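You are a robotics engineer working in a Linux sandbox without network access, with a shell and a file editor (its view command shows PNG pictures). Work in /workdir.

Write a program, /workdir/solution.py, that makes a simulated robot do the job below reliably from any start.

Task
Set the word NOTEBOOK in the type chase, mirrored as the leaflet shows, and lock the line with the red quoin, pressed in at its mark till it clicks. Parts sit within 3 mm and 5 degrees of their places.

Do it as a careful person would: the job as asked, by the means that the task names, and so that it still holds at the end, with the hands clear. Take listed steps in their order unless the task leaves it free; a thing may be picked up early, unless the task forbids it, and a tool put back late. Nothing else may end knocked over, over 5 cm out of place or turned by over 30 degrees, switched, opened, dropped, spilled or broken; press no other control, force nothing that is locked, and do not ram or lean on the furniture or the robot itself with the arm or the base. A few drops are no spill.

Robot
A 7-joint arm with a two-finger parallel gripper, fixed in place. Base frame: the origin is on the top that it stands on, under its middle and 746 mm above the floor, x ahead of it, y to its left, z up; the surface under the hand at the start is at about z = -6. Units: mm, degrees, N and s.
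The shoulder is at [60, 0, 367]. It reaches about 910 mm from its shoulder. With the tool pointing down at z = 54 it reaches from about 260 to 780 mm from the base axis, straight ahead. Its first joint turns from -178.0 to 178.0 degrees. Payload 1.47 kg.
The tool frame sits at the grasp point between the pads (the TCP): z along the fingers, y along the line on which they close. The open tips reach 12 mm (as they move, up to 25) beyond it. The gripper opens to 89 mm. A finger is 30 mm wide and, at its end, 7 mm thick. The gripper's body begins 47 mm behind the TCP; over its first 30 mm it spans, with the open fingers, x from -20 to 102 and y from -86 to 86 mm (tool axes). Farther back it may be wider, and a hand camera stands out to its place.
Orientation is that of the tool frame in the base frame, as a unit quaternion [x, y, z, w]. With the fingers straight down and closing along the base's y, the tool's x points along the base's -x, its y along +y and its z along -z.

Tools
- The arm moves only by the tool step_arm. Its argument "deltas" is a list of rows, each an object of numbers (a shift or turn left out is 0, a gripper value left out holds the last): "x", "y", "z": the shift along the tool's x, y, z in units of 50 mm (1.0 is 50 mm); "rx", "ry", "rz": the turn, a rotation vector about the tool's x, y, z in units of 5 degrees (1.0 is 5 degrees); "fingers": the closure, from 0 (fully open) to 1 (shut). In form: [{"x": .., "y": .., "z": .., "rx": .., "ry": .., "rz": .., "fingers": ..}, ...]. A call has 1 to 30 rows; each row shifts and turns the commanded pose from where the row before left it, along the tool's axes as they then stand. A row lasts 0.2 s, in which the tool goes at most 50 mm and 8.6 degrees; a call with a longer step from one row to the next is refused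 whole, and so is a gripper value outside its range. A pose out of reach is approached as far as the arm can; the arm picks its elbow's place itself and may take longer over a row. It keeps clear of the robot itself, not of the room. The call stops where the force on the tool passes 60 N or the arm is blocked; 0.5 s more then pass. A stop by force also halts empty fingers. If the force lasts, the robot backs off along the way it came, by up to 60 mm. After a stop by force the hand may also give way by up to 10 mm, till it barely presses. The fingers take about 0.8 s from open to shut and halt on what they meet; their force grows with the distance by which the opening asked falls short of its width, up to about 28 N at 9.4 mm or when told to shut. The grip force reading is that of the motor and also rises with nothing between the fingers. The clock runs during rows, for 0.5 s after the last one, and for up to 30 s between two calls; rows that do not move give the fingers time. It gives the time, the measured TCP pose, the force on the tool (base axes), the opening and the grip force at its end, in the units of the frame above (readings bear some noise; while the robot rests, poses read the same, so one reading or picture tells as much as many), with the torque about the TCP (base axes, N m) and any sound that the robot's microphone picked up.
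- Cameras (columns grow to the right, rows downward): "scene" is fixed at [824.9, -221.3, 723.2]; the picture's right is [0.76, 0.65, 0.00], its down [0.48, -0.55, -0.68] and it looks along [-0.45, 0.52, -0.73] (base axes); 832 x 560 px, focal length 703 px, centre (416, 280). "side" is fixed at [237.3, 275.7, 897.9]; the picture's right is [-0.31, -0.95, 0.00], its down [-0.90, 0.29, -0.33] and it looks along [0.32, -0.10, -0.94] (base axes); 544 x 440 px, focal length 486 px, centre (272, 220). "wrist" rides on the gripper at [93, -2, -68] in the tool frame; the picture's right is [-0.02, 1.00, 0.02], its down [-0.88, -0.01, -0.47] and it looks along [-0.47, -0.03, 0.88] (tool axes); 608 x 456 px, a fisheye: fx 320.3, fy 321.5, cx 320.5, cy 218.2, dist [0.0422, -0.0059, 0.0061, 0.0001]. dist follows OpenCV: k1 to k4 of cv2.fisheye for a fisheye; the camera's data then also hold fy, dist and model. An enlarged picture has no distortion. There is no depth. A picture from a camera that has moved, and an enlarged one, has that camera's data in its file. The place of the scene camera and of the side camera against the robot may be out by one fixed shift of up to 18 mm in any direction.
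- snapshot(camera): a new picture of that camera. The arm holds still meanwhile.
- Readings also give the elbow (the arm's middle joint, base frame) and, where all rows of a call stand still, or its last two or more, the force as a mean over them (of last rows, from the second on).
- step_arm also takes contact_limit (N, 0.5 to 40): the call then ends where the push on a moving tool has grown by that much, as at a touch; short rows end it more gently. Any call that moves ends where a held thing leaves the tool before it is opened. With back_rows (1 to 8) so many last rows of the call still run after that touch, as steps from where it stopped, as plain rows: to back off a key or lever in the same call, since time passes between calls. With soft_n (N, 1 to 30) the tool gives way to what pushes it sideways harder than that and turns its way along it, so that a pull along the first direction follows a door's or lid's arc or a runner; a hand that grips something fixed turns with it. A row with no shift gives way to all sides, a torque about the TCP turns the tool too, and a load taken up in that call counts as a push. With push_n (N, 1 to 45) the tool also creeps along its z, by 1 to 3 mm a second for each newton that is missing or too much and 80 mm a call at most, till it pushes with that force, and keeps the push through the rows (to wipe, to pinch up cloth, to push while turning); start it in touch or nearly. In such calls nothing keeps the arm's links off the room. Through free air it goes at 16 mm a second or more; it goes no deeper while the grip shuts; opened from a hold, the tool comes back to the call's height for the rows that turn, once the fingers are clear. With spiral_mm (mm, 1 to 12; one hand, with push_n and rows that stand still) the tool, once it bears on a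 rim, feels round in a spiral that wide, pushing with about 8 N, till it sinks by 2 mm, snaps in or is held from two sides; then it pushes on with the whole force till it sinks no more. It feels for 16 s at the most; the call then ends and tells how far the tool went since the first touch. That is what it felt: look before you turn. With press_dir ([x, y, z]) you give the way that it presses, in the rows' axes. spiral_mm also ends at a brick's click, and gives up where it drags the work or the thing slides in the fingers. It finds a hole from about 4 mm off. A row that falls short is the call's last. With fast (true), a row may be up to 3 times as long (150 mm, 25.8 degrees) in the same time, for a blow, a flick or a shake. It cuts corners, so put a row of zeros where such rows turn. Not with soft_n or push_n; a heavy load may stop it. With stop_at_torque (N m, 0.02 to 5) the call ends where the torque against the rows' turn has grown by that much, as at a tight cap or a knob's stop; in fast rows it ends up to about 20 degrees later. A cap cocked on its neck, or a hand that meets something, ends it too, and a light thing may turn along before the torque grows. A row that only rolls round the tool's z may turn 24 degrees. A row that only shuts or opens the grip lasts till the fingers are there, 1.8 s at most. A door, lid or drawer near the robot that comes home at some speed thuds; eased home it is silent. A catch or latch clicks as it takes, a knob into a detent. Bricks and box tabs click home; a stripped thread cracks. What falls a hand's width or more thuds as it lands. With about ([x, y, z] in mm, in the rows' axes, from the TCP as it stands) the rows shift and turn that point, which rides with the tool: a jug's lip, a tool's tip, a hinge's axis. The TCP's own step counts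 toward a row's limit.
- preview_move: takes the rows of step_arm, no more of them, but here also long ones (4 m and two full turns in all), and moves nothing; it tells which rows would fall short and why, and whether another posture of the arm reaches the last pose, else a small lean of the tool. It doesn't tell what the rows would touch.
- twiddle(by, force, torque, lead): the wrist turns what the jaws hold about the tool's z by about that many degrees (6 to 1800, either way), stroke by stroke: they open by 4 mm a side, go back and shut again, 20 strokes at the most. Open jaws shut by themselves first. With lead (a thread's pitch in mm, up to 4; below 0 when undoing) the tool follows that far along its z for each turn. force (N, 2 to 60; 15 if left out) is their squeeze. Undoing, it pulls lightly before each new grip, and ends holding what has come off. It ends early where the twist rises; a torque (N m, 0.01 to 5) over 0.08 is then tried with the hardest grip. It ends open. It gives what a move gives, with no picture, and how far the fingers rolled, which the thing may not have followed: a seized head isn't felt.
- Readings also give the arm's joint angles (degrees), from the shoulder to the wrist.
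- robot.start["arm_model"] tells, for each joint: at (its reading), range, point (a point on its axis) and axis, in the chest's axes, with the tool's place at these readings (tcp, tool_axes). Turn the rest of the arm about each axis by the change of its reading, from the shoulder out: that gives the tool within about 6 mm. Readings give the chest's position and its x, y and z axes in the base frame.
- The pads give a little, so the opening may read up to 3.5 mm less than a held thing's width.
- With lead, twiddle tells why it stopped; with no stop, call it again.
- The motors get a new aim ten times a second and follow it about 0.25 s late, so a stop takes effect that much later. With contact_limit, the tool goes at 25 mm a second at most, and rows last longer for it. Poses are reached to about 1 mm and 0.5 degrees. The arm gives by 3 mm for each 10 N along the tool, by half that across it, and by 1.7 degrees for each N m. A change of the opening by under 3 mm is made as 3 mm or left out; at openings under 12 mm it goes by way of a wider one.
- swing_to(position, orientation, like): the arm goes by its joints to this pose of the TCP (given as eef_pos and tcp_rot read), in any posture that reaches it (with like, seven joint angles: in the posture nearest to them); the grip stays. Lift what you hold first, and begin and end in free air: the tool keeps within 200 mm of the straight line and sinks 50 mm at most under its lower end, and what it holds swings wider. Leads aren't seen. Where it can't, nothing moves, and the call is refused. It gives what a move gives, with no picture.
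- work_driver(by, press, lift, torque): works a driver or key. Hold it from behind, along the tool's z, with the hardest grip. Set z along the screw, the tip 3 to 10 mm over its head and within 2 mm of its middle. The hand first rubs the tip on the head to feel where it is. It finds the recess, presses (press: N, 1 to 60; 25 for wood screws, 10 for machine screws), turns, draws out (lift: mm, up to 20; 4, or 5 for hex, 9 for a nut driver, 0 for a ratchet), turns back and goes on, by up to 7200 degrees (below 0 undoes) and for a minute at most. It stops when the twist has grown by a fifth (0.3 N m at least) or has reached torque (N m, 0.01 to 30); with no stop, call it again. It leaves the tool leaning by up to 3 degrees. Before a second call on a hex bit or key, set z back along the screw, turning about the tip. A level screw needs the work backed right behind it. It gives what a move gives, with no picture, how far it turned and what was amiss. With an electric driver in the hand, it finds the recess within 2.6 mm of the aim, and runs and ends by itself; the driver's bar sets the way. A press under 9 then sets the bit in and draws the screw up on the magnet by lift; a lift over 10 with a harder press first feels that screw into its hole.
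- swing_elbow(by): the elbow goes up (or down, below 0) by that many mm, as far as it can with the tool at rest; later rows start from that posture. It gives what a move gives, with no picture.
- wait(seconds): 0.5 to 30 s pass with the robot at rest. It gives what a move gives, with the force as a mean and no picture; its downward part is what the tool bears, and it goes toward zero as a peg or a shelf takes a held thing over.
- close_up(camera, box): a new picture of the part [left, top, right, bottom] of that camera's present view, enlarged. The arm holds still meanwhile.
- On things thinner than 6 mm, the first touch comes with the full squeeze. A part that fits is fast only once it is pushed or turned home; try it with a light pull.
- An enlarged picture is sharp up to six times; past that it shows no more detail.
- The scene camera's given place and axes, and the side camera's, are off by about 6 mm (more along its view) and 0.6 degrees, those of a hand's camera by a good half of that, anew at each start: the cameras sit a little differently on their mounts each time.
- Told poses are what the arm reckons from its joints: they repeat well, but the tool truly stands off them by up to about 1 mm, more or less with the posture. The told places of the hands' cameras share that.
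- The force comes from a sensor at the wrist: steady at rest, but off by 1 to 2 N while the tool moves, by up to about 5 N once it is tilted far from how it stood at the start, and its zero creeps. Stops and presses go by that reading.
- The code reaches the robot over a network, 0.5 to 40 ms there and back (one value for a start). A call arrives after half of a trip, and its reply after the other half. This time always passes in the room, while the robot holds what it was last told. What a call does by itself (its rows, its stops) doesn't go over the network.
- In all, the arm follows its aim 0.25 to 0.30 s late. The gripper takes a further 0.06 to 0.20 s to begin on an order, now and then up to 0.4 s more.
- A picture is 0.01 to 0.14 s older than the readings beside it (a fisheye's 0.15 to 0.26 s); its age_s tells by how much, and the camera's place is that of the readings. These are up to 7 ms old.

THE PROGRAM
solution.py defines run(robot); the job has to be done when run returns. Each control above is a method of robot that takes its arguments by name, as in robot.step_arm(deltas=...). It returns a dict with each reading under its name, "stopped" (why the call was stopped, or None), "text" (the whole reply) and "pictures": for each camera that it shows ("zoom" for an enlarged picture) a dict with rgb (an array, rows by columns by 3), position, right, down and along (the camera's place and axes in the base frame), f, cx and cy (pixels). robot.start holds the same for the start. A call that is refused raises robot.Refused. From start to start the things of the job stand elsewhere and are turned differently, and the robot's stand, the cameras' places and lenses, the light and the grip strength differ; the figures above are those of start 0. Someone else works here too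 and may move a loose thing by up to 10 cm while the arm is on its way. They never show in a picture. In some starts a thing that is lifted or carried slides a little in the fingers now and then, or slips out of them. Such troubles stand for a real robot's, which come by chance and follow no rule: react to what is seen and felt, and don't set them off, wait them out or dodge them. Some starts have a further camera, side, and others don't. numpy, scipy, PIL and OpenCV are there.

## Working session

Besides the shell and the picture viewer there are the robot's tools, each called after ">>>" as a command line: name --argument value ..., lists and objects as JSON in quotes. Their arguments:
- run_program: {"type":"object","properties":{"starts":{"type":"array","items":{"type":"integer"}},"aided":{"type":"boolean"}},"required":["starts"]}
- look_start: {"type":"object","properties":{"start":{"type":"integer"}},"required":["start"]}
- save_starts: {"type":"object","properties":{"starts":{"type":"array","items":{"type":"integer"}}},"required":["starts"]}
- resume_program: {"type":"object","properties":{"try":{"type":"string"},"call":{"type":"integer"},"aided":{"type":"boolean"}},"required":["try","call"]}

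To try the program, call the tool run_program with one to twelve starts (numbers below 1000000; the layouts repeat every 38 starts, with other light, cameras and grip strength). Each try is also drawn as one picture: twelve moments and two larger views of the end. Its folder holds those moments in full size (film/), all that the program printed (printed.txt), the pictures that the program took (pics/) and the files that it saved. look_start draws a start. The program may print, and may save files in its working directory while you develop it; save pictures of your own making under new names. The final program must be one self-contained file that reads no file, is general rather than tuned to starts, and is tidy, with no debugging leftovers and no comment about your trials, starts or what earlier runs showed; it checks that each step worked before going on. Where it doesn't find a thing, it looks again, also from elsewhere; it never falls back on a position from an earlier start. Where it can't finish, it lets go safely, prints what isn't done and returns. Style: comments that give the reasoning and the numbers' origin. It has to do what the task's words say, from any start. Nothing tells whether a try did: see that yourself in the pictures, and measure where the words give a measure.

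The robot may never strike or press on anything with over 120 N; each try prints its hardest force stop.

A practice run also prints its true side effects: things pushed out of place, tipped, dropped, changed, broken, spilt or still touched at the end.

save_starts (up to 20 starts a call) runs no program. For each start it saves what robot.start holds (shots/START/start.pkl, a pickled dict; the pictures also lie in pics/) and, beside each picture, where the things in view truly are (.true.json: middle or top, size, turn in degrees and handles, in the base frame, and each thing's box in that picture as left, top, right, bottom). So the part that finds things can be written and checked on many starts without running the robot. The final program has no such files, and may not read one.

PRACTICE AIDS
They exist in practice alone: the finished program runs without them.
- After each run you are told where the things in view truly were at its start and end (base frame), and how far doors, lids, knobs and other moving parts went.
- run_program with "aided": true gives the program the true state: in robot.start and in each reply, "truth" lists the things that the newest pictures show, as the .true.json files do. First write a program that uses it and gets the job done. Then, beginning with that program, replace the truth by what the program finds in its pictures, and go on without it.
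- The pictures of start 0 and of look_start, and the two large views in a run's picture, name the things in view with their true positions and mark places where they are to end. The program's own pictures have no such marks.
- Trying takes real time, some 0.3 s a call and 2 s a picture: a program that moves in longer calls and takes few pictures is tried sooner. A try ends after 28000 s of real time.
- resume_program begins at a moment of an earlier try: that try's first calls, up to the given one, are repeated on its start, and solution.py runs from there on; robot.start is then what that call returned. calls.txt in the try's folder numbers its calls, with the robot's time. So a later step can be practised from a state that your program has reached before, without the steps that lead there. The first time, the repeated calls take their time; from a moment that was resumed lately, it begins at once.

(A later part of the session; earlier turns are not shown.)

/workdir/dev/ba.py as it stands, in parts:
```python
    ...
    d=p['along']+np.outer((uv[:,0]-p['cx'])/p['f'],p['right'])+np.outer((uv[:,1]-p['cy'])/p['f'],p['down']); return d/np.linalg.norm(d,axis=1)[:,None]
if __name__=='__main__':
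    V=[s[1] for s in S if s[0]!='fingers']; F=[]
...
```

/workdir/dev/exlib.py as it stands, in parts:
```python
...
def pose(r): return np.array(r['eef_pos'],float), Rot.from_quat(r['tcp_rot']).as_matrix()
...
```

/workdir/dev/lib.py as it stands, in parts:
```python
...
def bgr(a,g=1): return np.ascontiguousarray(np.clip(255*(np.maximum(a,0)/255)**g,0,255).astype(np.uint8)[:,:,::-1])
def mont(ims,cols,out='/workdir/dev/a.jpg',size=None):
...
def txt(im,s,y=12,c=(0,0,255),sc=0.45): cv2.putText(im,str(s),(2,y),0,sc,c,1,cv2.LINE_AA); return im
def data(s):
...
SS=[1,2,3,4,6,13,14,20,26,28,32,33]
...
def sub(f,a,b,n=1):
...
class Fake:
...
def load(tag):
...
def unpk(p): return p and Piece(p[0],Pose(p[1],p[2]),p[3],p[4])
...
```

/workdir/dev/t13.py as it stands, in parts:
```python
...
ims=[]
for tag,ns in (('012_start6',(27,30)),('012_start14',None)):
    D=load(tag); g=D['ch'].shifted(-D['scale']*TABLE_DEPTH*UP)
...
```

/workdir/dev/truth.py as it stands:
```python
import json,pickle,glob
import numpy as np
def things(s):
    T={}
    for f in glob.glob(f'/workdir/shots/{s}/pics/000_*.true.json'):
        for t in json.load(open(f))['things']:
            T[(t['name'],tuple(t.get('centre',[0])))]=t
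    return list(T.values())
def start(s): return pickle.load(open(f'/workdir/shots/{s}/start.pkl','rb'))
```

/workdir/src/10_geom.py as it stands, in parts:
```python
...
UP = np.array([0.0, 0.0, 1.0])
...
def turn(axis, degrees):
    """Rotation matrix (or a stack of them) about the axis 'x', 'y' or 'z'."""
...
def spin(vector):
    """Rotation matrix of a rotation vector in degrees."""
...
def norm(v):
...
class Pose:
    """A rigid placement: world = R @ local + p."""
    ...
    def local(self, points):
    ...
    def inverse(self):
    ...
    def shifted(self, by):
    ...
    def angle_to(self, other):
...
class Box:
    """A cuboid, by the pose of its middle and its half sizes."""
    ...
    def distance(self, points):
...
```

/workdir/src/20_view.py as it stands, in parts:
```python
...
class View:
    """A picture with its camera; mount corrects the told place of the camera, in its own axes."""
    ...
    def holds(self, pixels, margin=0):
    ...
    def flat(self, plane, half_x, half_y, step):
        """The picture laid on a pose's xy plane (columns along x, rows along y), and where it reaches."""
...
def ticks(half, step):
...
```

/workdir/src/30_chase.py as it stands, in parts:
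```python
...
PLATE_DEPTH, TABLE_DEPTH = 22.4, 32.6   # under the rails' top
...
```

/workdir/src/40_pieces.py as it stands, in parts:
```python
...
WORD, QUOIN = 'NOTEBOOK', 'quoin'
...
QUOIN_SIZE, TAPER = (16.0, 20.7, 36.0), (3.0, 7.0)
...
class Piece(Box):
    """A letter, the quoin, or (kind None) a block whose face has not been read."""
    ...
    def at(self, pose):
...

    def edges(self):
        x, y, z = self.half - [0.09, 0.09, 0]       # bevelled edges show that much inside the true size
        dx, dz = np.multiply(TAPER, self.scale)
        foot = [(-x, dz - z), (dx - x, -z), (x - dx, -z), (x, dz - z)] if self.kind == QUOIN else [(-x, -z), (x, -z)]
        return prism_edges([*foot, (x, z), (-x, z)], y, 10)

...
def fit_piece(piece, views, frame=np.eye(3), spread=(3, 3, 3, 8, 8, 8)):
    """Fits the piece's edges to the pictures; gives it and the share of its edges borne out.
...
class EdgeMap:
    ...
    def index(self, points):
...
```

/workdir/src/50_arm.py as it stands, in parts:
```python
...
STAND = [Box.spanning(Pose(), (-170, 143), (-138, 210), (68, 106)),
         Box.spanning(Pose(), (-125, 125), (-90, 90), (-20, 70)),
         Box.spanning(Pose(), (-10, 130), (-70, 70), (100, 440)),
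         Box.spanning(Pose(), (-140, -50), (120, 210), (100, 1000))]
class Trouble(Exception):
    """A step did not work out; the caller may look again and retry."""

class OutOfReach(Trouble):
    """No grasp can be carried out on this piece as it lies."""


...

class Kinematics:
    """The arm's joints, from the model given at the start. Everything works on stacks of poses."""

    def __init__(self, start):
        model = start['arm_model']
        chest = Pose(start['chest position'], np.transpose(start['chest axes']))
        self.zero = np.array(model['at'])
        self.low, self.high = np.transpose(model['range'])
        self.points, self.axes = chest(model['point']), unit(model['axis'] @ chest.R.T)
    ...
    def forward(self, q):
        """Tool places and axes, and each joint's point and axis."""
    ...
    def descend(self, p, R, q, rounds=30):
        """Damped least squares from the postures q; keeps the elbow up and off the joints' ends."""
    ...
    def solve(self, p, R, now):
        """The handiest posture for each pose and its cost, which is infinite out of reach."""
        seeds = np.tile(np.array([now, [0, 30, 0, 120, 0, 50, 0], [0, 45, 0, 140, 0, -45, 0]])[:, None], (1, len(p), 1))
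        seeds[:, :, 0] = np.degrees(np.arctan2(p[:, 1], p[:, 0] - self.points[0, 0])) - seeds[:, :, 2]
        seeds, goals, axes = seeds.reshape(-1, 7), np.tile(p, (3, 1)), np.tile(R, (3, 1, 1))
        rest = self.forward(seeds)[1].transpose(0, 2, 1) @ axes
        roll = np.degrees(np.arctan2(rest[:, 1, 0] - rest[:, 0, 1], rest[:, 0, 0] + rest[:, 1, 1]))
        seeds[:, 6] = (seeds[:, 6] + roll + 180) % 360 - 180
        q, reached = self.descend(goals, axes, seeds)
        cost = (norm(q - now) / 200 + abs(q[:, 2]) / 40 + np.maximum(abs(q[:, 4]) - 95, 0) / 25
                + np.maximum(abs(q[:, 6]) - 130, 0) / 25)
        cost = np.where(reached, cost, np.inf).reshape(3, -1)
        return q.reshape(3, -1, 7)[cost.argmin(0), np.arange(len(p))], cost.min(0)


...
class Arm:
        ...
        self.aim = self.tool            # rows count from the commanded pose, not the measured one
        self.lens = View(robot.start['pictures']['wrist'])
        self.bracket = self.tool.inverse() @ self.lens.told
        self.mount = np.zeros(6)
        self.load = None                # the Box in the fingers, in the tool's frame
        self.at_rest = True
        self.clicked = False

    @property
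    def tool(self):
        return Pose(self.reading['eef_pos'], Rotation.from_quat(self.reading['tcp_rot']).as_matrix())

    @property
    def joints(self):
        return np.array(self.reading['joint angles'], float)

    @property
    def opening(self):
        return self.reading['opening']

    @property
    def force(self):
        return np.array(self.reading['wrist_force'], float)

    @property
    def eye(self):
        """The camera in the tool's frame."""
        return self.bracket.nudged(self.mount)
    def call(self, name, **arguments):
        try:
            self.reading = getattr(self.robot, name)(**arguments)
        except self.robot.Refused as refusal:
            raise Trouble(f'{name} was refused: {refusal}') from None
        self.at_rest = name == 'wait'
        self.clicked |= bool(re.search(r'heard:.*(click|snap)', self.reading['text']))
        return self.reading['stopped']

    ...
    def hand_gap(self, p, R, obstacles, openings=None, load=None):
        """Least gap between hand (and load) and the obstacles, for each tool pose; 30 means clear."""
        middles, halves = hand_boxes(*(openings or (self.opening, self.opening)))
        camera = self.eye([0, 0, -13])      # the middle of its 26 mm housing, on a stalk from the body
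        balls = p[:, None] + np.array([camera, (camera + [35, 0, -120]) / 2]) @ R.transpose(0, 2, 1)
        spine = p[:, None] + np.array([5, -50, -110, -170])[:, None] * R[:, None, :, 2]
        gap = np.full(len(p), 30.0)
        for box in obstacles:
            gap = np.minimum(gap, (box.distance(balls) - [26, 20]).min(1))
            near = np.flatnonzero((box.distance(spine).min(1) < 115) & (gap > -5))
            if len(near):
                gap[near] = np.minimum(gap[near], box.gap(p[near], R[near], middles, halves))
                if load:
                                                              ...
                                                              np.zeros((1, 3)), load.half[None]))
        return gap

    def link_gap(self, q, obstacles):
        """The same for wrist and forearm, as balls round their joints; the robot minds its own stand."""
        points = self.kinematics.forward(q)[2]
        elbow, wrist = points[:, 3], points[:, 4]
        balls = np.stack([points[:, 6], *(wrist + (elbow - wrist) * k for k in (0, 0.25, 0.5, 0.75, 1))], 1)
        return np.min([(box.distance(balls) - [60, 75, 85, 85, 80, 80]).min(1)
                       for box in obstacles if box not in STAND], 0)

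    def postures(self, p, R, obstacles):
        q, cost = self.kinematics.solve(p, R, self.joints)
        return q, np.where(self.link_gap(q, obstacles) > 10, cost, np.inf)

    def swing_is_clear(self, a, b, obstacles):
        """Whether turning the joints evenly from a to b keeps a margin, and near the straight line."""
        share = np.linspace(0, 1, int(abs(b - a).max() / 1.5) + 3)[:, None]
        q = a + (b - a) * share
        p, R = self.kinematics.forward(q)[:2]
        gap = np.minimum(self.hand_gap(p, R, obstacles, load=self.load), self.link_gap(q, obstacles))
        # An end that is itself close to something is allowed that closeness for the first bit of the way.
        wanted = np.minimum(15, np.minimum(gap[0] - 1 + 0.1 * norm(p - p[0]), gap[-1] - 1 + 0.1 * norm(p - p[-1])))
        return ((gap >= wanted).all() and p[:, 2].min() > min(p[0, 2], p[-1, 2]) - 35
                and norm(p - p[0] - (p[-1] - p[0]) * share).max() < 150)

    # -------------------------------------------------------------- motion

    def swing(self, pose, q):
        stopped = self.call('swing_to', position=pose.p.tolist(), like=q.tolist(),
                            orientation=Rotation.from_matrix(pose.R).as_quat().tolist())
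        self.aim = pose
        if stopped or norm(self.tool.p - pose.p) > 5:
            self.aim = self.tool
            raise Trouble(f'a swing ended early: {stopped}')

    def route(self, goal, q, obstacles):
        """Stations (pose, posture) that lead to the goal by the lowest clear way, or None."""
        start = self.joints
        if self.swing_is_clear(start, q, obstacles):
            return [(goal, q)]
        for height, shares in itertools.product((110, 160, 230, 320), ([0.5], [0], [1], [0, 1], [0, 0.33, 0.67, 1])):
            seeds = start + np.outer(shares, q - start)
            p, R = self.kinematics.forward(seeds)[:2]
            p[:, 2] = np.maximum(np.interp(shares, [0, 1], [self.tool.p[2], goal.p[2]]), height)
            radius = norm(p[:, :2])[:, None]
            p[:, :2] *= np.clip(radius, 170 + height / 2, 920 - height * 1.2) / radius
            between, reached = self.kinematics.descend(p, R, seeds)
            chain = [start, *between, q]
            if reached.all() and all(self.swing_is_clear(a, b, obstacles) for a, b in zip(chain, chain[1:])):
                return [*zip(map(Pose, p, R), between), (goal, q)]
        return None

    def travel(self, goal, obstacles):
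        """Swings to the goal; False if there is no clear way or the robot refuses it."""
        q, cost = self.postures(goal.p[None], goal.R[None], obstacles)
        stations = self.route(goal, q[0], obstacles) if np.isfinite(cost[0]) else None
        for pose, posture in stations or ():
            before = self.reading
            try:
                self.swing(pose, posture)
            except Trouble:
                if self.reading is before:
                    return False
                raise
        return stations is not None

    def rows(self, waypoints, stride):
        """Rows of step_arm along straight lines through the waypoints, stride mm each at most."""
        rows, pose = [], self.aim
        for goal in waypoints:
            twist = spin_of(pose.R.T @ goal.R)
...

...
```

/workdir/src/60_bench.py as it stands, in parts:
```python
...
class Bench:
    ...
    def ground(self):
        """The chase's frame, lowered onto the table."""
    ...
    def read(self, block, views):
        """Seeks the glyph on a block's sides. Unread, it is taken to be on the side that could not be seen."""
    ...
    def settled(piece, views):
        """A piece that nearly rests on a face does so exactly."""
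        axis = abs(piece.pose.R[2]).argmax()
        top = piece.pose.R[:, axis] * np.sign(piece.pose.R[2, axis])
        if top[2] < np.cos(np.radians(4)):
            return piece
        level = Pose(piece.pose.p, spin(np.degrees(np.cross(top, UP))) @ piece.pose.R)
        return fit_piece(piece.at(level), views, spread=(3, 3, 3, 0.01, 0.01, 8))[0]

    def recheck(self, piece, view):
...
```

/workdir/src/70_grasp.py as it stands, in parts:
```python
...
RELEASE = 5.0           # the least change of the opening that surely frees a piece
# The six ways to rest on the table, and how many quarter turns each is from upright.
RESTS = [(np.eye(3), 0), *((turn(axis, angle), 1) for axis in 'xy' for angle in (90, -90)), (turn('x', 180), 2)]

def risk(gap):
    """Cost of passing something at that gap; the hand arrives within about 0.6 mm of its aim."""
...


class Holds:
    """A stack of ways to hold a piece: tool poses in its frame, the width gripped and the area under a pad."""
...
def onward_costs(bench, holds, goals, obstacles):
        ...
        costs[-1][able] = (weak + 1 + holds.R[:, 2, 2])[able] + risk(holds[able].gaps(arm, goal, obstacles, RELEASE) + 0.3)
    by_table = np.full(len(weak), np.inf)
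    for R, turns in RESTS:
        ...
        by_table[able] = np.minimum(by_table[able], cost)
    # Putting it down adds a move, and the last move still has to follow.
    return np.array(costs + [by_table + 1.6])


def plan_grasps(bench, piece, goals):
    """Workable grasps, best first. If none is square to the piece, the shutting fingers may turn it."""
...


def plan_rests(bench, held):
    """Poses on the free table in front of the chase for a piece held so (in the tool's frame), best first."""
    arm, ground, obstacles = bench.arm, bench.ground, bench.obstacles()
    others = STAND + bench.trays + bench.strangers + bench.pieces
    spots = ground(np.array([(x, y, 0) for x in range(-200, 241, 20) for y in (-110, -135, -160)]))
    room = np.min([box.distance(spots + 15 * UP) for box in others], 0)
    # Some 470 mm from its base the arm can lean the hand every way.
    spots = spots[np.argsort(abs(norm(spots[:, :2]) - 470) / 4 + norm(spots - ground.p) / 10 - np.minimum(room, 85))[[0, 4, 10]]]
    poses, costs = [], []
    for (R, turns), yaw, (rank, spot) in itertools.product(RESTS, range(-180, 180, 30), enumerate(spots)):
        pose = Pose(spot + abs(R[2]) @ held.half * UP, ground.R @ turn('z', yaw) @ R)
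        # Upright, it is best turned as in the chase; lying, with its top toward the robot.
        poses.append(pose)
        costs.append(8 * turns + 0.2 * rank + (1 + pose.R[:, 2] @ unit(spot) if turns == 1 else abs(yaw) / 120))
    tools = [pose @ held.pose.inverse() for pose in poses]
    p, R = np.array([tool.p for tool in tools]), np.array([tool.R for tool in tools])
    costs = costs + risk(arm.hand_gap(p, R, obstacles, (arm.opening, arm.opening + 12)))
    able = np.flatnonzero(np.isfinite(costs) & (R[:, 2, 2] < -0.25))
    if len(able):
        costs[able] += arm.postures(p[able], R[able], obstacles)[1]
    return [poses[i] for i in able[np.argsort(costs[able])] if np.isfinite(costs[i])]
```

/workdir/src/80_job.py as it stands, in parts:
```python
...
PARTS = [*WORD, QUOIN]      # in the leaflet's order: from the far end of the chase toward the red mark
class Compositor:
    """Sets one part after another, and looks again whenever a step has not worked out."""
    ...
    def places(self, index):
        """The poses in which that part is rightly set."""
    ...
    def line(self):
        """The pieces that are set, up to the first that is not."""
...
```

View /workdir/dev/a.jpg

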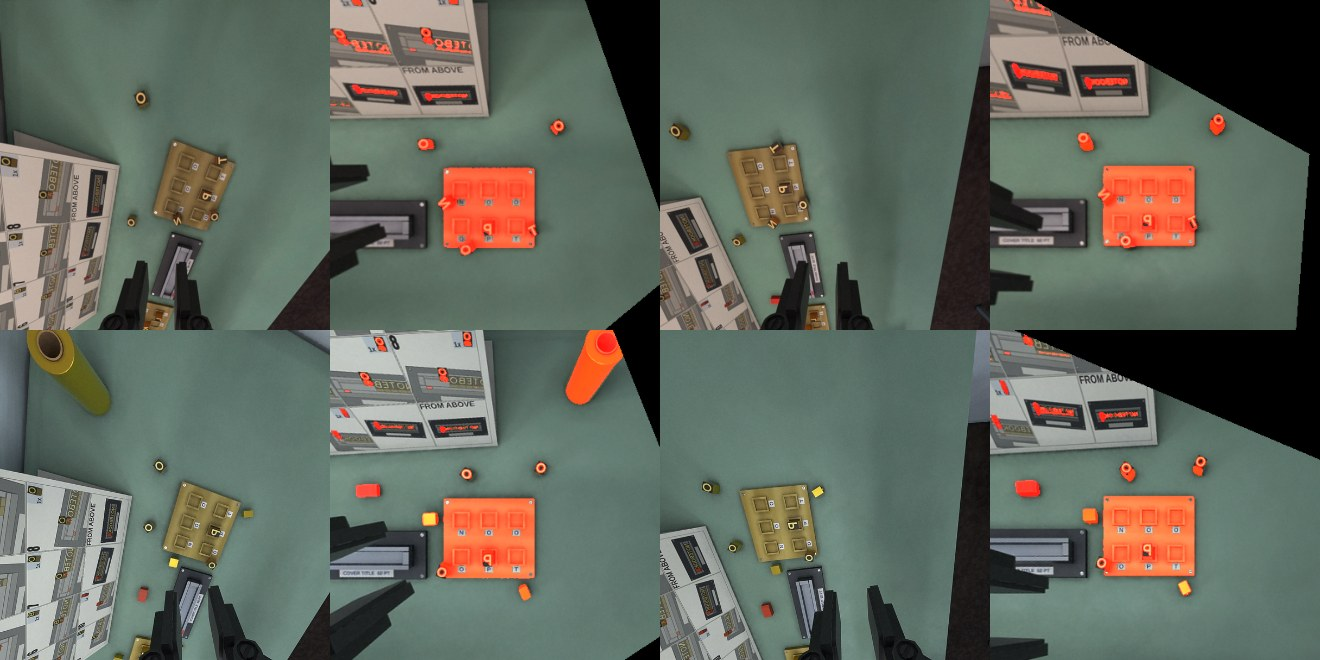

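```bash
cd /workdir && cat src/20_view.py | sed -n 1,85p; sed -n 110,322p src/40_pieces.py
```

```text
# ------------------------------------------------------------------ pictures

class View:
    """A picture with its camera; mount corrects the told place of the camera, in its own axes."""

    def __init__(self, picture, mount=np.zeros(6)):
        self.rgb = np.asarray(picture['rgb'], np.float32)
        axes = np.column_stack([picture[k] for k in ('right', 'down', 'along')])
        self.told = Pose(picture['position'], Rotation.from_matrix(axes).as_matrix())
        self.pose = self.told.nudged(mount)
        self.f = np.array([picture['f'], picture.get('fy', picture['f'])])
        self.centre = np.array([picture['cx'], picture['cy']]) - 0.5
        self.dist = picture['dist'] if picture.get('model') == 'fisheye' else None
        self.size = np.array(self.rgb.shape[1::-1])
        self.screens = []       # Boxes known to be in the picture, which hide what is behind them

    def project(self, points, camera=None):
        c = (camera or self.pose).local(points)
        if self.dist is None:
            return c[..., :2] / np.maximum(c[..., 2:], 1.0) * self.f + self.centre
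        t = np.arctan2(norm(c[..., :2]), c[..., 2])
        t = t * (1 + sum(k * t ** (2 * i + 2) for i, k in enumerate(self.dist)))
        return unit(c[..., :2]) * t[..., None] * self.f + self.centre

    def rays(self, pixels):
        """Directions of sight, for pictures without distortion."""
        xy = (np.asarray(pixels, float) - self.centre) / self.f
        return unit(np.concatenate([xy, np.ones_like(xy[..., :1])], -1)) @ self.pose.R.T

    def at_height(self, pixels, z):
        d = self.rays(pixels)
        return self.pose.p + d * (z - self.pose.p[2]) / np.minimum(d[..., 2:], -1e-3)

    def holds(self, pixels, margin=0):
        return ((pixels >= margin) & (pixels <= self.size - 1 - margin)).all(-1)

    def hidden(self, points):
        return np.any([~self.holds(self.project(points))] + [box.hides(self.pose.p, points, 0.3) for box in self.screens], 0)

    def px_per_mm(self, point):
        return self.f[0] / max(self.pose.local(point)[2], 1.0)

    def flat(self, plane, half_x, half_y, step):
        """The picture laid on a pose's xy plane (columns along x, rows along y), and where it reaches."""
        x, y = np.meshgrid(ticks(half_x, step), ticks(half_y, step))
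        pixels = self.project(plane(np.dstack([x, y, 0 * x])))
        blur = 0.35 * step * self.f[0] / norm(plane.p - self.pose.p)
        low = np.clip(pixels.min((0, 1)) - 10, 0, self.size - 2).astype(int)
        high = np.clip(pixels.max((0, 1)) + 10, low + 2, self.size).astype(int)
        part = self.rgb[low[1]:high[1], low[0]:high[0]]
        return sample(cv2.GaussianBlur(part, (0, 0), max(blur, 0.2)), pixels - low), self.holds(pixels)


def ticks(half, step):
    n = int(round(half / step))
    return np.arange(-n, n + 1) * step


def sample(image, pixels):
    """Bilinear look-up at a rows x columns x 2 array of pixel places."""
    return cv2.remap(image, pixels.astype(np.float32), None, cv2.INTER_LINEAR, borderMode=cv2.BORDER_REPLICATE)


# Colour cues are ratios or logarithms, so that the light's strength drops out; the added
# constants keep the grain of dark pixels from counting.
def lightness(rgb):
    return np.log(rgb.mean(-1) + 15)


def redness(rgb):
    return (rgb[..., 0] - rgb[..., 1]) / (rgb[..., 0] + rgb[..., 1] + 20)


def warmth(rgb):
    return (rgb[..., 0] - rgb[..., 2]) / (rgb[..., 0] + rgb[..., 2] + 20)


def find_edges(view, points, along, reach, cue=None):
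    """Seeks the picture's edge within reach (mm) across each model point.

    With a cue, the edge has to fall in it toward the outside of an anticlockwise outline;
    without, any change of colour will do. Gives pixel places, normals and the steps' sizes.
    """
    pixels = view.project(points)
    tangent = unit(view.project(points + 0.5 * along) - pixels)
        x, y, z = self.half - [0.09, 0.09, 0]       # bevelled edges show that much inside the true size
        dx, dz = np.multiply(TAPER, self.scale)
        foot = [(-x, dz - z), (dx - x, -z), (x - dx, -z), (x, dz - z)] if self.kind == QUOIN else [(-x, -z), (x, -z)]
        return prism_edges([*foot, (x, z), (-x, z)], y, 10)

    def facing(self, view):
        return unit(view.pose.p - self.face.p) @ self.pose.R[:, 2]

    def likeness(self, view):
        """How well the picture shows this glyph at this very place, from -1 to 1."""
        step = 0.5
        rgb, _ = view.flat(self.face, 13 * self.scale, 13 * self.scale, step * self.scale)
        return float(correlate(glyph_cue(rgb), *glyph_pattern(self.kind, 0, step), floor=0.05)[0, 0])


def match_glyphs(view, plane, half, scale, yaws, letters=WIDTH, step=0.7):
    """The best place of each letter's glyph on a plane within +-half: (score, letter, pose), best first."""
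    rgb, _ = view.flat(plane, (half + 13) * scale, (half + 13) * scale, step * scale)
    image, found = glyph_cue(rgb), {}
    for letter, yaw in itertools.product(letters, yaws):
        score = correlate(image, *glyph_pattern(letter, yaw, step), floor=0.08)
        _, top, _, place = cv2.minMaxLoc(score)
        if top > found.get(letter, (-2,))[0]:
            shift = (np.array(place) - len(score) // 2) * step * scale
            found[letter] = (top, letter, plane @ Pose([*shift, 0], turn('z', yaw)))
    return sorted(found.values(), key=lambda match: -match[0])


def fit_piece(piece, views, frame=np.eye(3), spread=(3, 3, 3, 8, 8, 8)):
    """Fits the piece's edges to the pictures; gives it and the share of its edges borne out.

    spread tells how freely it may shift along and turn about the axes of frame.
    """
    points, along, normals = piece.edges()
    spread = np.array(spread, float)

    def placed(x):
        return Pose(piece.pose.p + frame @ x[:3], spin(frame @ x[3:]) @ piece.pose.R)

    def seek(view, pose, reach):
        sight = unit(pose.local(view.pose.p) - points)
        shown = (normals @ sight[..., None]).max((1, 2)) > 0.12
        parts = [(points[shown], along[shown], None, 0.025)]
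        if piece.kind in WIDTH and piece.at(pose).facing(view) > 0.3:
            line, way = glyph_outline(piece.kind)
            line = line * piece.scale + UP * (piece.half[2] + RELIEF * piece.scale)
            # Where the relief's flank shows, it is unclear which of its two edges is found.
            clean = np.cross(way, UP) @ unit(pose.local(view.pose.p)) < 0.12
            parts.append((line[clean], way[clean], glyph_cue, 0.1))
        for model, way, cue, least in parts:
            free = ~view.hidden(pose(model))
            if free.any():
                yield view, model[free], (*find_edges(view, pose(model[free]), way[free] @ pose.R.T, reach, cue), least)

    def residuals(x):
        pose = placed(x)
        return np.concatenate([[], *(misfit(view, pose(model), *edges) for view, model, edges in found)])

    x = np.zeros(6)
    for reach in (2.2, 1.2, 0.7, 0.5):
        found = [part for view in views for part in seek(view, placed(x), reach)]
        for _ in range(2):
            x = robust_step(residuals, x, 0 * x, spread, 0.35 * reach)
    return piece.at(placed(x)), (abs(residuals(x)) < 0.35).sum() / max(sum(len(model) for _, model, _ in found), 15)


class EdgeMap:
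    """For twelve directions, each pixel's distance (mm) from the nearest edge that runs that way."""

    def __init__(self, view, around):
        self.view = view
        self.shrink = min(1.0, 3.5 / view.px_per_mm(around))
        rgb = cv2.resize(view.rgb, None, fx=self.shrink, fy=self.shrink, interpolation=cv2.INTER_AREA)
        self.rgb = cv2.GaussianBlur(rgb, (0, 0), 0.9)
        dx, dy = (cv2.Sobel(np.sqrt(self.rgb + 8), cv2.CV_32F, *order) for order in ((1, 0), (0, 1)))
        size = np.sqrt((dx ** 2 + dy ** 2).sum(-1))
        angle = 0.5 * np.arctan2(2 * (dx * dy).sum(-1), (dx ** 2 - dy ** 2).sum(-1))
        # The thresholds lie some three and five times over the grain of a plain surface.
        edges = cv2.Canny(*((100 * size * f(angle)).astype(np.int16) for f in (np.cos, np.sin)), 90, 170, L2gradient=True) > 0
        self.distance = np.array([
            cv2.distanceTransform((~(edges & (np.cos(2 * (angle - k * np.pi / 12)) > 0.87))).astype(np.uint8), cv2.DIST_L2, 3)
            for k in range(12)]).clip(0, 1000) / (self.shrink * view.px_per_mm(around))

    def index(self, points):
        pixels = (self.view.project(points) + 0.5) * self.shrink
        column, row = np.moveaxis(np.clip(pixels, 0, np.array(self.rgb.shape[1::-1]) - 1).astype(int), -1, 0)
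        return row, column

    def score(self, p, R, half, soft, colour):
        """For a stack of cuboids: how near their visible edges are to the picture's, plus their faces' colour."""
        points, along, normals = prism_edges([(-1, -1), (1, -1), (1, 1), (-1, 1)], 1, 3)
        to_world = half[:, :, None] * R.transpose(0, 2, 1)
        sight = unit(((self.view.pose.p - p)[:, None] @ R)[:, 0])
        shown = np.clip(8 * (normals @ sight.T).max(1).T, 0, 1)
        way = self.view.project(p[:, None] + R.transpose(0, 2, 1)) - self.view.project(p)[:, None]
        direction = np.round(np.arctan2(way[..., 0], -way[..., 1]) * 12 / np.pi).astype(int)[:, abs(along).argmax(1)] % 12
        near = 1 / (1 + (self.distance[(direction, *self.index(p[:, None] + points @ to_world))] / soft) ** 2)
        inside = colour(self.rgb[self.index(p[:, None] + 0.7 * points[1::3] @ to_world)])
        return (near * shown).sum(1) / shown.sum(1) + 0.3 * inside.mean(1)


def brassy(rgb):
    return np.clip(warmth(rgb) / 0.5, 0, 1)


def reddish(rgb):
    return np.clip(redness(rgb) / 0.3, 0, 1)


def search_cuboid(views, around, sizes, colour, level):
    """The cuboid near around that best explains the pictures, by an annealed random search.

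    sizes are the least and greatest half sizes; with level, it rests on one of its faces.
    """
    maps, rng, n = [EdgeMap(view, around) for view in views], np.random.default_rng(0), 12000
    p, half = around + rng.normal(size=(n, 3)) * [6, 6, 4], rng.uniform(*sizes, size=(n, 3))
    R = turn('z', rng.uniform(0, 180, n)) @ np.array([np.eye(3), turn('x', 90), turn('y', 90)])[rng.integers(3, size=n)]
    if not level:
        R = Rotation.random(n, random_state=0).as_matrix()
    for soft, kept in zip(np.geomspace(2.5, 0.4, 14), np.geomspace(400, 8, 14).astype(int)):
        score = np.mean([edges.score(p, R, half, soft, colour) for edges in maps], 0)
        # Each brood sends on only its best, so that rival solutions stay alive for a while.
        best = np.arange(0, len(p), 12) + score.reshape(-1, 12).argmax(1)
        best = np.repeat(best[np.argsort(-score[best])[:kept]], 12)
        p, R, half, top = p[best], R[best], half[best], score[best[0]]
        noise = rng.normal(size=(3, len(p), 3)) * 0.5 * soft * (np.arange(len(p)) % 12 > 0)[:, None]
        p, half = p + noise[0], np.clip(half + noise[1] / 2, *sizes)
        R = spin(5 * noise[2] * (UP if level else 1)) @ R
    return Box(Pose(p[0], R[0]), half[0]), top


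def certainty(piece, support, views):
    """From 0 to 1: how well edges and glyph bear a fitted piece out. Right fits give over 0.7."""
    views = [view for view in views if piece.kind in WIDTH and piece.facing(view) > 0.35]
    if not views:
        return support
    weights = [piece.facing(view) - 0.3 for view in views]
    return (support + np.average([piece.likeness(view) for view in views], weights=weights)) / 2


def best_fit(guesses, views, **options):
    """Fits each guess; gives the certainty of the best and that piece."""
    fits = [fit_piece(guess, views, **options) for guess in guesses]
    return max([(0.0, None)] + [(certainty(*fit, views), fit[0]) for fit in fits], key=lambda fit: fit[0])


def letters_under(face, letter, scale):
    """Letters that the word doesn't need have sizes of their own."""
    return [Piece(letter, face @ Pose([0, 0, -size * (BODY / 2 + RELIEF)]), size)
            for size in ([scale] if letter in WORD else [0.94, 0.98, 1.02, 1.06])]


def standing_letters(views, spot, table, scale):
    """Guesses for an upright letter near the spot: read in the steepest view, its height from the others."""
    steepest = max(views, key=lambda view: unit(view.pose.p - spot)[2])
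    guesses = []
    for score, letter, face in match_glyphs(steepest, Pose(spot + 11 * UP), 17, scale, range(0, 360, 10))[:3]:
        if score > 0.6:
            sight = steepest.pose.p - face.p
            # It may stand on anything from the table to the rails.
            heights = table + scale * (BODY + RELIEF) + np.arange(-3, 36, 1.0)
            faces = [face.shifted(sight * (z - face.p[2]) / sight[2]) for z in heights]
            face = max(faces, key=lambda face: sum(letters_under(face, letter, scale)[-1].likeness(view) for view in views))
            guesses += letters_under(face, letter, scale)
    return guesses


def block_sides(block, scale):
    """The four ways in which a cuboid with its width along x can be a letter."""
    return [Piece(None, block.pose @ Pose(R=turn('x', roll)), scale, block.half) for roll in range(0, 360, 90)]


def block_letters(block, views, scale):
    """Guesses for the letter on whichever side of the cuboid shows a glyph."""
    guesses = []
    for side in block_sides(block, scale):
        view = max(views, key=side.facing)
        if side.facing(view) > 0.4:
            for score, letter, face in match_glyphs(view, side.face, 3, scale, (0, 180), step=0.5)[:3]:
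                if score > 0.5:
                    guesses += letters_under(Pose(side.face.p, face.R), letter, scale)
    return guesses


def find_cuboid(views, spot, scale, red):
    """The best cuboid of the quoin's or a letter's size near the spot, or None. Real ones score about 1."""
    sizes = [QUOIN_SIZE] * 2 if red else [(width, DEPTH, DEPTH) for width in (12.5, 20.5)]
    block, score = max((search_cuboid(views, spot, scale * np.array(sizes) / 2, reddish if red else brassy, level)
                        for level in (True, False)), key=lambda found: found[1])
    return block if score > 0.72 else None


def find_again(piece, view, frame, shift, twist):
    """The piece's certainty and pose, after it may have slid and turned that much in the xy plane of frame."""
    spread = (3, 3, 0.2, 0.3, 0.3, 8)
    found = best_fit([piece], [view], frame=frame, spread=spread)
    if found[0] > 0.8:
        return found
    x, y, angle = (grid.ravel() for grid in np.meshgrid(ticks(shift, 1), ticks(shift, 1), ticks(twist, 3)))
    p, R = piece.pose.p + np.column_stack([x, y, 0 * x]) @ frame.T, spin(np.outer(angle, frame[:, 2])) @ piece.pose.R
    score = EdgeMap(view, piece.pose.p).score(p, R, np.tile(piece.half, (len(p), 1)), 0.8, reddish if piece.kind == QUOIN else brassy)
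    guesses = []
    for _ in range(6):
        i = score.argmax()
        guesses.append(piece.at(Pose(p[i], R[i])))
        score[(norm(p - p[i]) < 3) & (abs(angle - angle[i]) < 10)] = 0
    return max(found, best_fit(guesses, [view], frame=frame, spread=spread), key=lambda fit: fit[0])


def quoin_ends(block, scale):
    return [Piece(QUOIN, block.pose @ Pose(R=turn('x', roll)), scale) for roll in (0, 180)]
```

```bash
cd /workdir/dev && cat > t14.py <<'E'
from lib import *
sp=pickle.load(open('spots.pkl','rb'))
print(' '.join(f"{s}:{norm(v[0][:2]):.0f}/{Pose(v[0],v[1]).local([0,0,0])[:2].round().astype(int).tolist()}" for s,v in sp.items() if s<38))
cal=pickle.load(open('cal.pkl','rb')); ims=[]
for s in SS:
    D=data(s); g=Pose(*cal[s][0]).shifted(-cal[s][1]*TABLE_DEPTH*UP)
    V=[View(p,cal[s][2]) for t,p in D['views'] if t=='survey']
    F=[v.flat(g,700,500,5) for v in V]
    a=np.nanmedian([np.where(m[...,None],r,np.nan) for r,m in F],0)
    im=bgr(np.nan_to_num(a))[::-1].copy(); cv2.rectangle(im,(140-40,100+20),(140+60,100+36),(0,0,255)); ims.append(txt(im,s))
mont(ims,4)
E
python3 t14.py 2>/dev/null
```

```text
0:496/[-441, -227] 1:434/[-390, -190] 2:455/[-447, -80] 3:488/[-438, -215] 4:493/[-433, -236] 5:504/[-466, -192] 6:506/[-490, -128] 7:499/[-488, -106] 8:461/[-438, -144] 9:453/[-440, -106] 10:496/[-426, -254] 11:510/[-474, -188] 12:456/[-414, -192] 13:403/[-389, -105] 14:494/[-414, -268] 15:545/[-487, -245] 16:424/[-405, -126] 17:467/[-389, -259] 18:494/[-446, -212] 19:465/[-450, -116] 20:394/[-371, -131] 21:405/[-386, -124] 22:460/[-381, -257] 23:528/[-470, -240] 24:488/[-413, -261] 25:468/[-362, -296] 26:516/[-486, -172] 27:501/[-420, -273] 28:481/[-402, -264] 29:508/[-452, -233] 30:439/[-381, -217] 31:520/[-485, -188] 32:541/[-458, -288] 33:471/[-435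, -179] 34:547/[-462, -292] 35:432/[-413, -125] 36:449/[-340, -294] 37:406/[-375, -154]
```

View /workdir/dev/a.jpg

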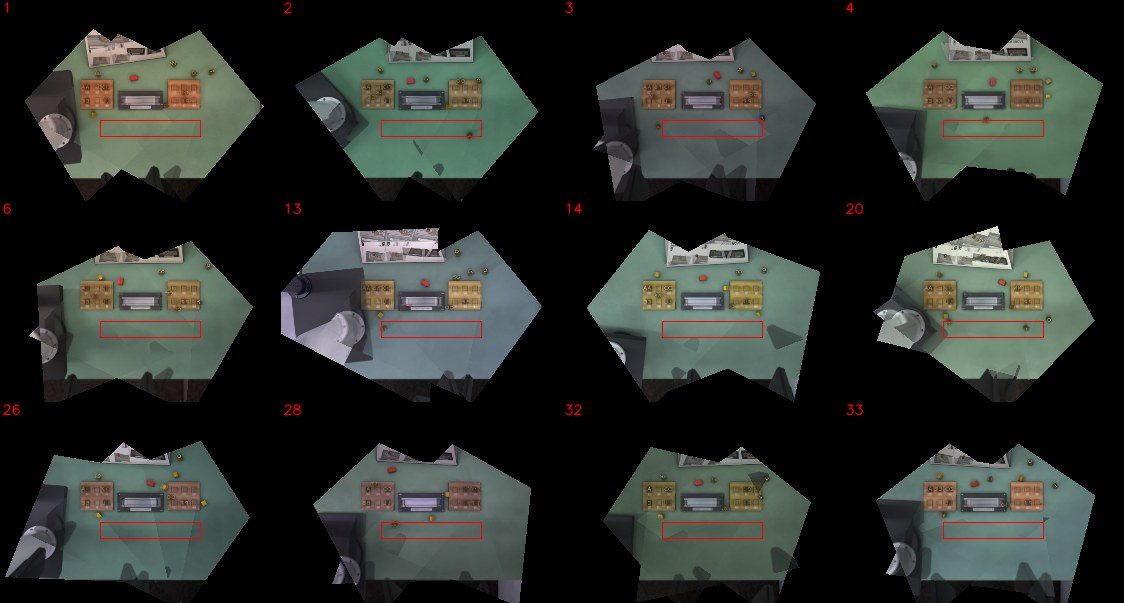

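```bash
cd /workdir/dev && cat > p1.py <<'E'
from lib import *
# ---- arm
sub('50','''        cost = (norm(q - now) / 200 + abs(q[:, 2]) / 40 + np.maximum(abs(q[:, 4]) - 95, 0) / 25
                + np.maximum(abs(q[:, 6]) - 130, 0) / 25)
        cost = np.where(reached, cost, np.inf).reshape(3, -1)
''','''        cost = np.where(reached, norm(q - now) / 200 + awkwardness(q), np.inf).reshape(3, -1)
''')
sub('50','''class Kinematics:''','''def awkwardness(q):
    """Grows as the elbow swings aside or folds up, and as the wrist twists or bends back toward the forearm."""
    excess = np.array([abs(q[:, 2]), q[:, 3] - 160, abs(q[:, 4]) - 95, -q[:, 5] - 10, abs(q[:, 6]) - 130])
    return np.maximum(excess, 0).T @ (1 / np.array([40, 8, 25, 25, 25]))


class Kinematics:''')
sub('50','''    def swing_is_clear(self, a, b, obstacles):
        """Whether turning the joints evenly from a to b keeps a margin, and near the straight line."""
        share = np.linspace(0, 1, int(abs(b - a).max() / 1.5) + 3)[:, None]
        q = a + (b - a) * share
        p, R = self.kinematics.forward(q)[:2]
        gap = np.minimum(self.hand_gap(p, R, obstacles, load=self.load), self.link_gap(q, obstacles))
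        # An end that is itself close to something is allowed that closeness for the first bit of the way.
        wanted = np.minimum(15, np.minimum(gap[0] - 1 + 0.1 * norm(p - p[0]), gap[-1] - 1 + 0.1 * norm(p - p[-1])))
        return ((gap >= wanted).all() and p[:, 2].min() > min(p[0, 2], p[-1, 2]) - 35
                and norm(p - p[0] - (p[-1] - p[0]) * share).max() < 150)
''','''    def way_is_clear(self, chain, obstacles):
        """Whether turning the joints evenly from posture to posture keeps a margin to the obstacles."""
        share = np.linspace(0, 1, int(abs(np.diff(chain, axis=0)).max() / 1.5) + 3)[:, None]
        q = np.vstack([a + (b - a) * share for a, b in zip(chain, chain[1:])])
        p, R = self.kinematics.forward(q)[:2]
        # A swing that sags or bulges more than this would be replaced by one that the robot chooses itself.
        for leg in p.reshape(-1, len(share), 3):
            if leg[:, 2].min() < leg[[0, -1], 2].min() - 35 or norm(leg - leg[0] - (leg[-1] - leg[0]) * share).max() > 150:
                return False
        gap = np.minimum(self.hand_gap(p, R, obstacles, load=self.load), self.link_gap(q, obstacles))
        # An end that is itself close to something is allowed that closeness for the first bit of the way.
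        wanted = np.minimum(gap[0] - 1 + 0.1 * norm(p - p[0]), max(gap[-1], 0) - 1 + 0.1 * norm(p - p[-1]))
        return (gap >= np.minimum(wanted, 15)).all()
''')
s=open('../src/50_arm.py').read()
a=s.index('    def swing(self'); b=s.index('    def rows(self')
s=s[:a]+'''    def swing(self, pose, q):
        """False if the robot finds no way there."""
        try:
            stopped = self.call('swing_to', position=pose.p.tolist(), like=q.tolist(),
                                orientation=Rotation.from_matrix(pose.R).as_quat().tolist())
        except Refusal:
            return False
        self.aim = pose
        if stopped or norm(self.tool.p - pose.p) > 5:
            self.aim = self.tool
            raise Trouble(f'a swing ended early: {stopped}')
        return True

    def routes(self, goal, q, obstacles):
        """Clear ways to the goal, lowest first, each a list of stations (pose, posture)."""
        start, here = self.joints, self.tool.p
        if self.way_is_clear([start, q], obstacles):
            yield [(goal, q)]
        for height, shares in itertools.product((110, 160, 230, 320), ([0.5], [0], [1], [0, 1], [0, 0.33, 0.67, 1])):
            seeds = start + np.outer(shares, q - start)
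            on_arc, R = self.kinematics.forward(seeds)[:2]
            for p in (here + np.outer(shares, goal.p - here), on_arc):
                p[:, 2] = np.maximum(p[:, 2], height)
                radius = norm(p[:, :2])[:, None]
                p[:, :2] *= np.clip(radius, 170 + height / 2, 920 - height * 1.2) / radius      # the reach at that height
                between, reached = self.kinematics.descend(p, R, seeds)
                if reached.all() and self.way_is_clear([start, *between, q], obstacles):
                    yield [*zip(map(Pose, p, R), between), (goal, q)]

    def travel(self, goal, obstacles):
        """Swings to the goal; False if there is no clear way that the robot accepts."""
        p, R, before = goal.p[None], goal.R[None], self.reading
        q, cost = self.postures(p, R, obstacles)
        if np.isfinite(cost[0]) and self.hand_gap(p, R, obstacles, load=self.load)[0] > 0:
            for stations in itertools.islice(self.routes(goal, q[0], obstacles), 2):
                if all(self.swing(*station) for station in stations):
                    return True
                if self.reading is not before:
                    break
        return False

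'''+s[b:]
s=s.replace('''raise Trouble(f'{name} was refused''','''raise Refusal(f'{name} was refused''').replace('''class OutOfReach(Trouble):''','''class Refusal(Trouble):
    """The robot refused a call, and nothing moved."""


class OutOfReach(Trouble):''')
open('../src/50_arm.py','w').write(s)

# ---- grasps
s=open('../src/70_grasp.py').read()
a=s.index('# The six ways'); b=s.index('def risk')
s=s[:a]+"LEANS = ticks(62.5, 2.5)        # of the hand about its closing line; beyond these its body meets the table\n\n\n"+s[b:]
s=s.replace('''        return gap


@dataclasses''','''        return gap

    def rests(self, arm):
        """Cost and TCP height for putting the piece down, for each hold and each of the LEANS.

        The wide pads cannot turn a narrow letter by a full quarter without meeting the table. So
        it may be let go on its edge, well short of its tipping point, and settle onto its foot.
        """
        R, probe = turn('y', 180 + LEANS), Box(Pose(-1050 * UP), [1000] * 3)
        hand = 50 - arm.hand_gap(np.zeros((len(R), 3)), R, [probe], (15, 33))
        up = R[:, 2] @ self.R.transpose(0, 2, 1)
        load = abs(up) @ self.piece.half + (up * self.p[:, None]).sum(-1)
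        bearing = abs(up) / self.piece.footing          # it will rest on the face where this is greatest
        tipping = np.divide(*np.moveaxis(np.sort(bearing)[..., 1:], -1, 0))
        turns_left = np.where(bearing.argmax(-1) == 2, 1 - np.sign(up[..., 2]), 1)
        fall = np.maximum(hand + 1 - load, 0)
        return 3 * turns_left + 2 * tipping ** 2 + 4 * tipping ** 6 + 0.7 * fall + abs(LEANS) / 300, load + fall


@dataclasses''')
a=s.index("    by_table = np.full"); b=s.index("def plan_grasps")
s=s[:a]+'''    # Putting it down adds a move, and the last move still has to follow.
    return np.array(costs + [weak + holds.rests(arm)[0].min(1) + 1.6])


'''+s[b:]
a=s.index("def plan_rests")
s=s[:a]+'''def plan_rests(bench, held):
    """Tool poses that put a piece held so (in the tool's frame) on the table before the chase, best first."""
    arm, obstacles = bench.arm, bench.obstacles()
    spots = bench.ground(np.array([(x, y, 0) for x in range(-160, 301, 20) for y in (-140, -170, -200, -230)]))
    room = np.minimum(np.min([box.distance(spots + 15 * UP) for box in STAND + bench.strangers + bench.pieces], 0), 110)
    # The farther the fingers are to point outward, the farther from the base the spot has to be.
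    spots = spots[[np.argmin(abs(norm(spots[:, :2]) - radius) / 2 + abs(bench.chase.local(spots)[:, 1] + 170) / 5 - room)
                   for radius in (450, 530, 610)]]
    hold = held.pose.inverse()
    (cost,), (height,) = Holds(held, hold.p[None], hold.R[None]).rests(arm)
    bands = np.digitize(LEANS, (-44, -24, 24, 44))
    leans = [np.where(bands == band, cost, np.inf).argmin() for band in set(bands)]
    lean, yaw, spot = np.transpose(list(itertools.product(leans, range(0, 360, 30), range(len(spots)))))
    p, R = spots[spot] + np.outer(height[lean], UP), turn('z', yaw) @ turn('y', 180 + LEANS[lean])
    total = cost[lean] + 0.1 * spot + 0.3 * arm.postures(p, R, obstacles)[1]
    total[arm.hand_gap(p, R, obstacles, (arm.opening, arm.opening + 12)) < 0.5] = np.inf
    return [Pose(p[i], R[i]) for i in np.argsort(total)[:np.isfinite(total).sum()]]


'''
open('../src/70_grasp.py','w').write(s)

sub('40','''    def edges(self):''','''    @property
    def footing(self):
        """Half sizes for judging which way it tips: the quoin's foot is tapered."""
        return self.half - [TAPER[0] * (self.kind == QUOIN), 0, 0]

    def levelled(self):
        """Turned about its middle so that the face on which it would come to rest is level."""
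        axis = (abs(self.pose.R[2]) / self.footing).argmax()
        top = self.pose.R[:, axis] * np.sign(self.pose.R[2, axis])
        return self.at(Pose(self.pose.p, Rotation.align_vectors([UP], [top])[0].as_matrix() @ self.pose.R))

    def edges(self):''')
sub('60','''        axis = abs(piece.pose.R[2]).argmax()
        top = piece.pose.R[:, axis] * np.sign(piece.pose.R[2, axis])
        if top[2] < np.cos(np.radians(4)):
            return piece
        level = Pose(piece.pose.p, spin(np.degrees(np.cross(top, UP))) @ piece.pose.R)
        return fit_piece(piece.at(level), views, spread=(3, 3, 3, 0.01, 0.01, 8))[0]
''','''        if piece.pose.angle_to(piece.levelled().pose) > 4:
            return piece
        return fit_piece(piece.levelled(), views, spread=(3, 3, 3, 0.01, 0.01, 8))[0]
''')
E
python3 p1.py; cat > t15.py <<'E'
from lib import *
def mk(tag,s):
    D=load(tag); c=Compositor(Fake(start(s))); b=c.bench; b.chase=D['ch']; b.scale=D['scale']; c.arm.mount=D['mount']
    b.trays=[Box(Pose(a,r),h) for a,r,h in D['trays']]; b.foot=D['foot'] and (Pose(*D['foot'][:2]),D['foot'][2]); b.pieces=[unpk(p) for p in D['pieces']]
    return c,b,D
def show(c,p,goals):
    b=c.bench; t0=time.process_time(); G=plan_grasps(b,p,goals)
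    if not G: print(p.kind,'none'); return
    g=G[0]; h=g.hold.inverse(); lean=lambda R:round(np.degrees(np.arccos(min(1,-R[2,2]))))
    print(p.kind,p.pose.R[2].round(1),len(G),'cost',round(g.cost,2),bool(g.goal),'area',Holds(p,g.hold.p[None],g.hold.R[None]).area,'open',round(g.opening,1),'lean',lean(g.piece.pose.R@g.hold.R),round(time.process_time()-t0,1),end=' | ')
    if g.goal: print(); return
    c.arm.reading=dict(c.arm.reading,opening=20)
    t0=time.process_time(); R=plan_rests(b,p.at(h)); q=p.at(R[0]@h); print(len(R),b.ground.local(q.pose.p).round(),'lean',lean(R[0].R),'tilt',round(q.pose.angle_to(q.levelled().pose)),q.levelled().pose.R[2].round(),round(time.process_time()-t0,1))
if __name__=='__main__':
    c,b,D=mk('012_start6',6); b.pieces=[]
    for k in ('E','T','B','O',QUOIN):
        for R in (turn('x',90),turn('y',90),turn('x',180)):
            p=Piece(k,Pose(),b.scale); p=p.at(b.ground@Pose([0,-170,abs(R[2])@p.half],turn('z',40)@R)); show(c,p,c.places(PARTS.index(k)))
E
python3 t15.py
```

```text
E [0. 1. 0.] 42 cost 2.44 False area [191.89] open 24.0 lean 15 1.0 | 150 [ -49. -187.   12.] lean 62 tilt 13 [ 0. -0.  1.] 0.1
E [-1.  0.  0.] 42 cost 2.99 False area [73.04] open 30.9 lean 65 0.5 | 161 [ -41. -151.   11.] lean 18 tilt 7 [ 0. -0.  1.] 0.1
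E [ 0.  0. -1.] 86 cost 5.43 False area [192.81] open 24.0 lean 15 1.3 | 150 [ -49. -187.   12.] lean 62 tilt 13 [-0.  1. -0.] 0.1
T [0. 1. 0.] 42 cost 2.44 False area [191.89] open 25.6 lean 15 0.8 | 150 [ -49. -187.   12.] lean 62 tilt 13 [ 0. -0.  1.] 0.1
T [-1.  0.  0.] 44 cost 2.79 False area [99.44] open 30.9 lean 65 0.5 | 159 [ -41. -153.   11.] lean 15 tilt 10 [ 0. -0.  1.] 0.1
T [ 0.  0. -1.] 86 cost 5.43 False area [192.81] open 25.6 lean 15 1.2 | 150 [ -49. -187.   12.] lean 62 tilt 13 [-0.  1. -0.] 0.1
B [0. 1. 0.] 42 cost 2.44 False area [191.89] open 26.2 lean 15 0.8 | 150 [ -49. -187.   12.] lean 62 tilt 13 [ 0. -0.  1.] 0.1
B [-1.  0.  0.] 44 cost 2.72 False area [104.51] open 30.9 lean 65 0.5 | 160 [ -41. -153.   11.] lean 15 tilt 10 [ 0. -0.  1.] 0.1
B [ 0.  0. -1.] 86 cost 5.43 False area [192.81] open 26.2 lean 15 1.3 | 150 [ -49. -187.   12.] lean 62 tilt 13 [-0.  1. -0.] 0.1
O [0. 1. 0.] 42 cost 2.44 False area [191.89] open 28.5 lean 15 0.7 | 150 [ -49. -187.   12.] lean 62 tilt 13 [ 0. -0.  1.] 0.1
O [-1.  0.  0.] 44 cost 2.54 False area [143.87] open 30.9 lean 65 0.6 | 151 [ -41. -154.   12.] lean 15 tilt 10 [ 0. -0.  1.] 0.1
O [ 0.  0. -1.] 86 cost 5.43 False area [192.81] open 28.5 lean 15 1.3 | 150 [ -49. -187.   12.] lean 62 tilt 13 [-0.  1. -0.] 0.1
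quoin [0. 1. 0.] 42 cost 2.28 False area [223.16] open 26.1 lean 25 1.0 | 152 [ -51. -191.   17.] lean 62 tilt 3 [ 0. -0.  1.] 0.1
quoin [-1.  0.  0.] 57 cost 1.21 True area [93.] open 30.6 lean 65 0.7 | 
quoin [ 0.  0. -1.] 92 cost 5.2 False area [224.63] open 30.6 lean 40 2.1 | 160 [  46. -179.   15.] lean 22 tilt 28 [1. 0. 0.] 0.1
```

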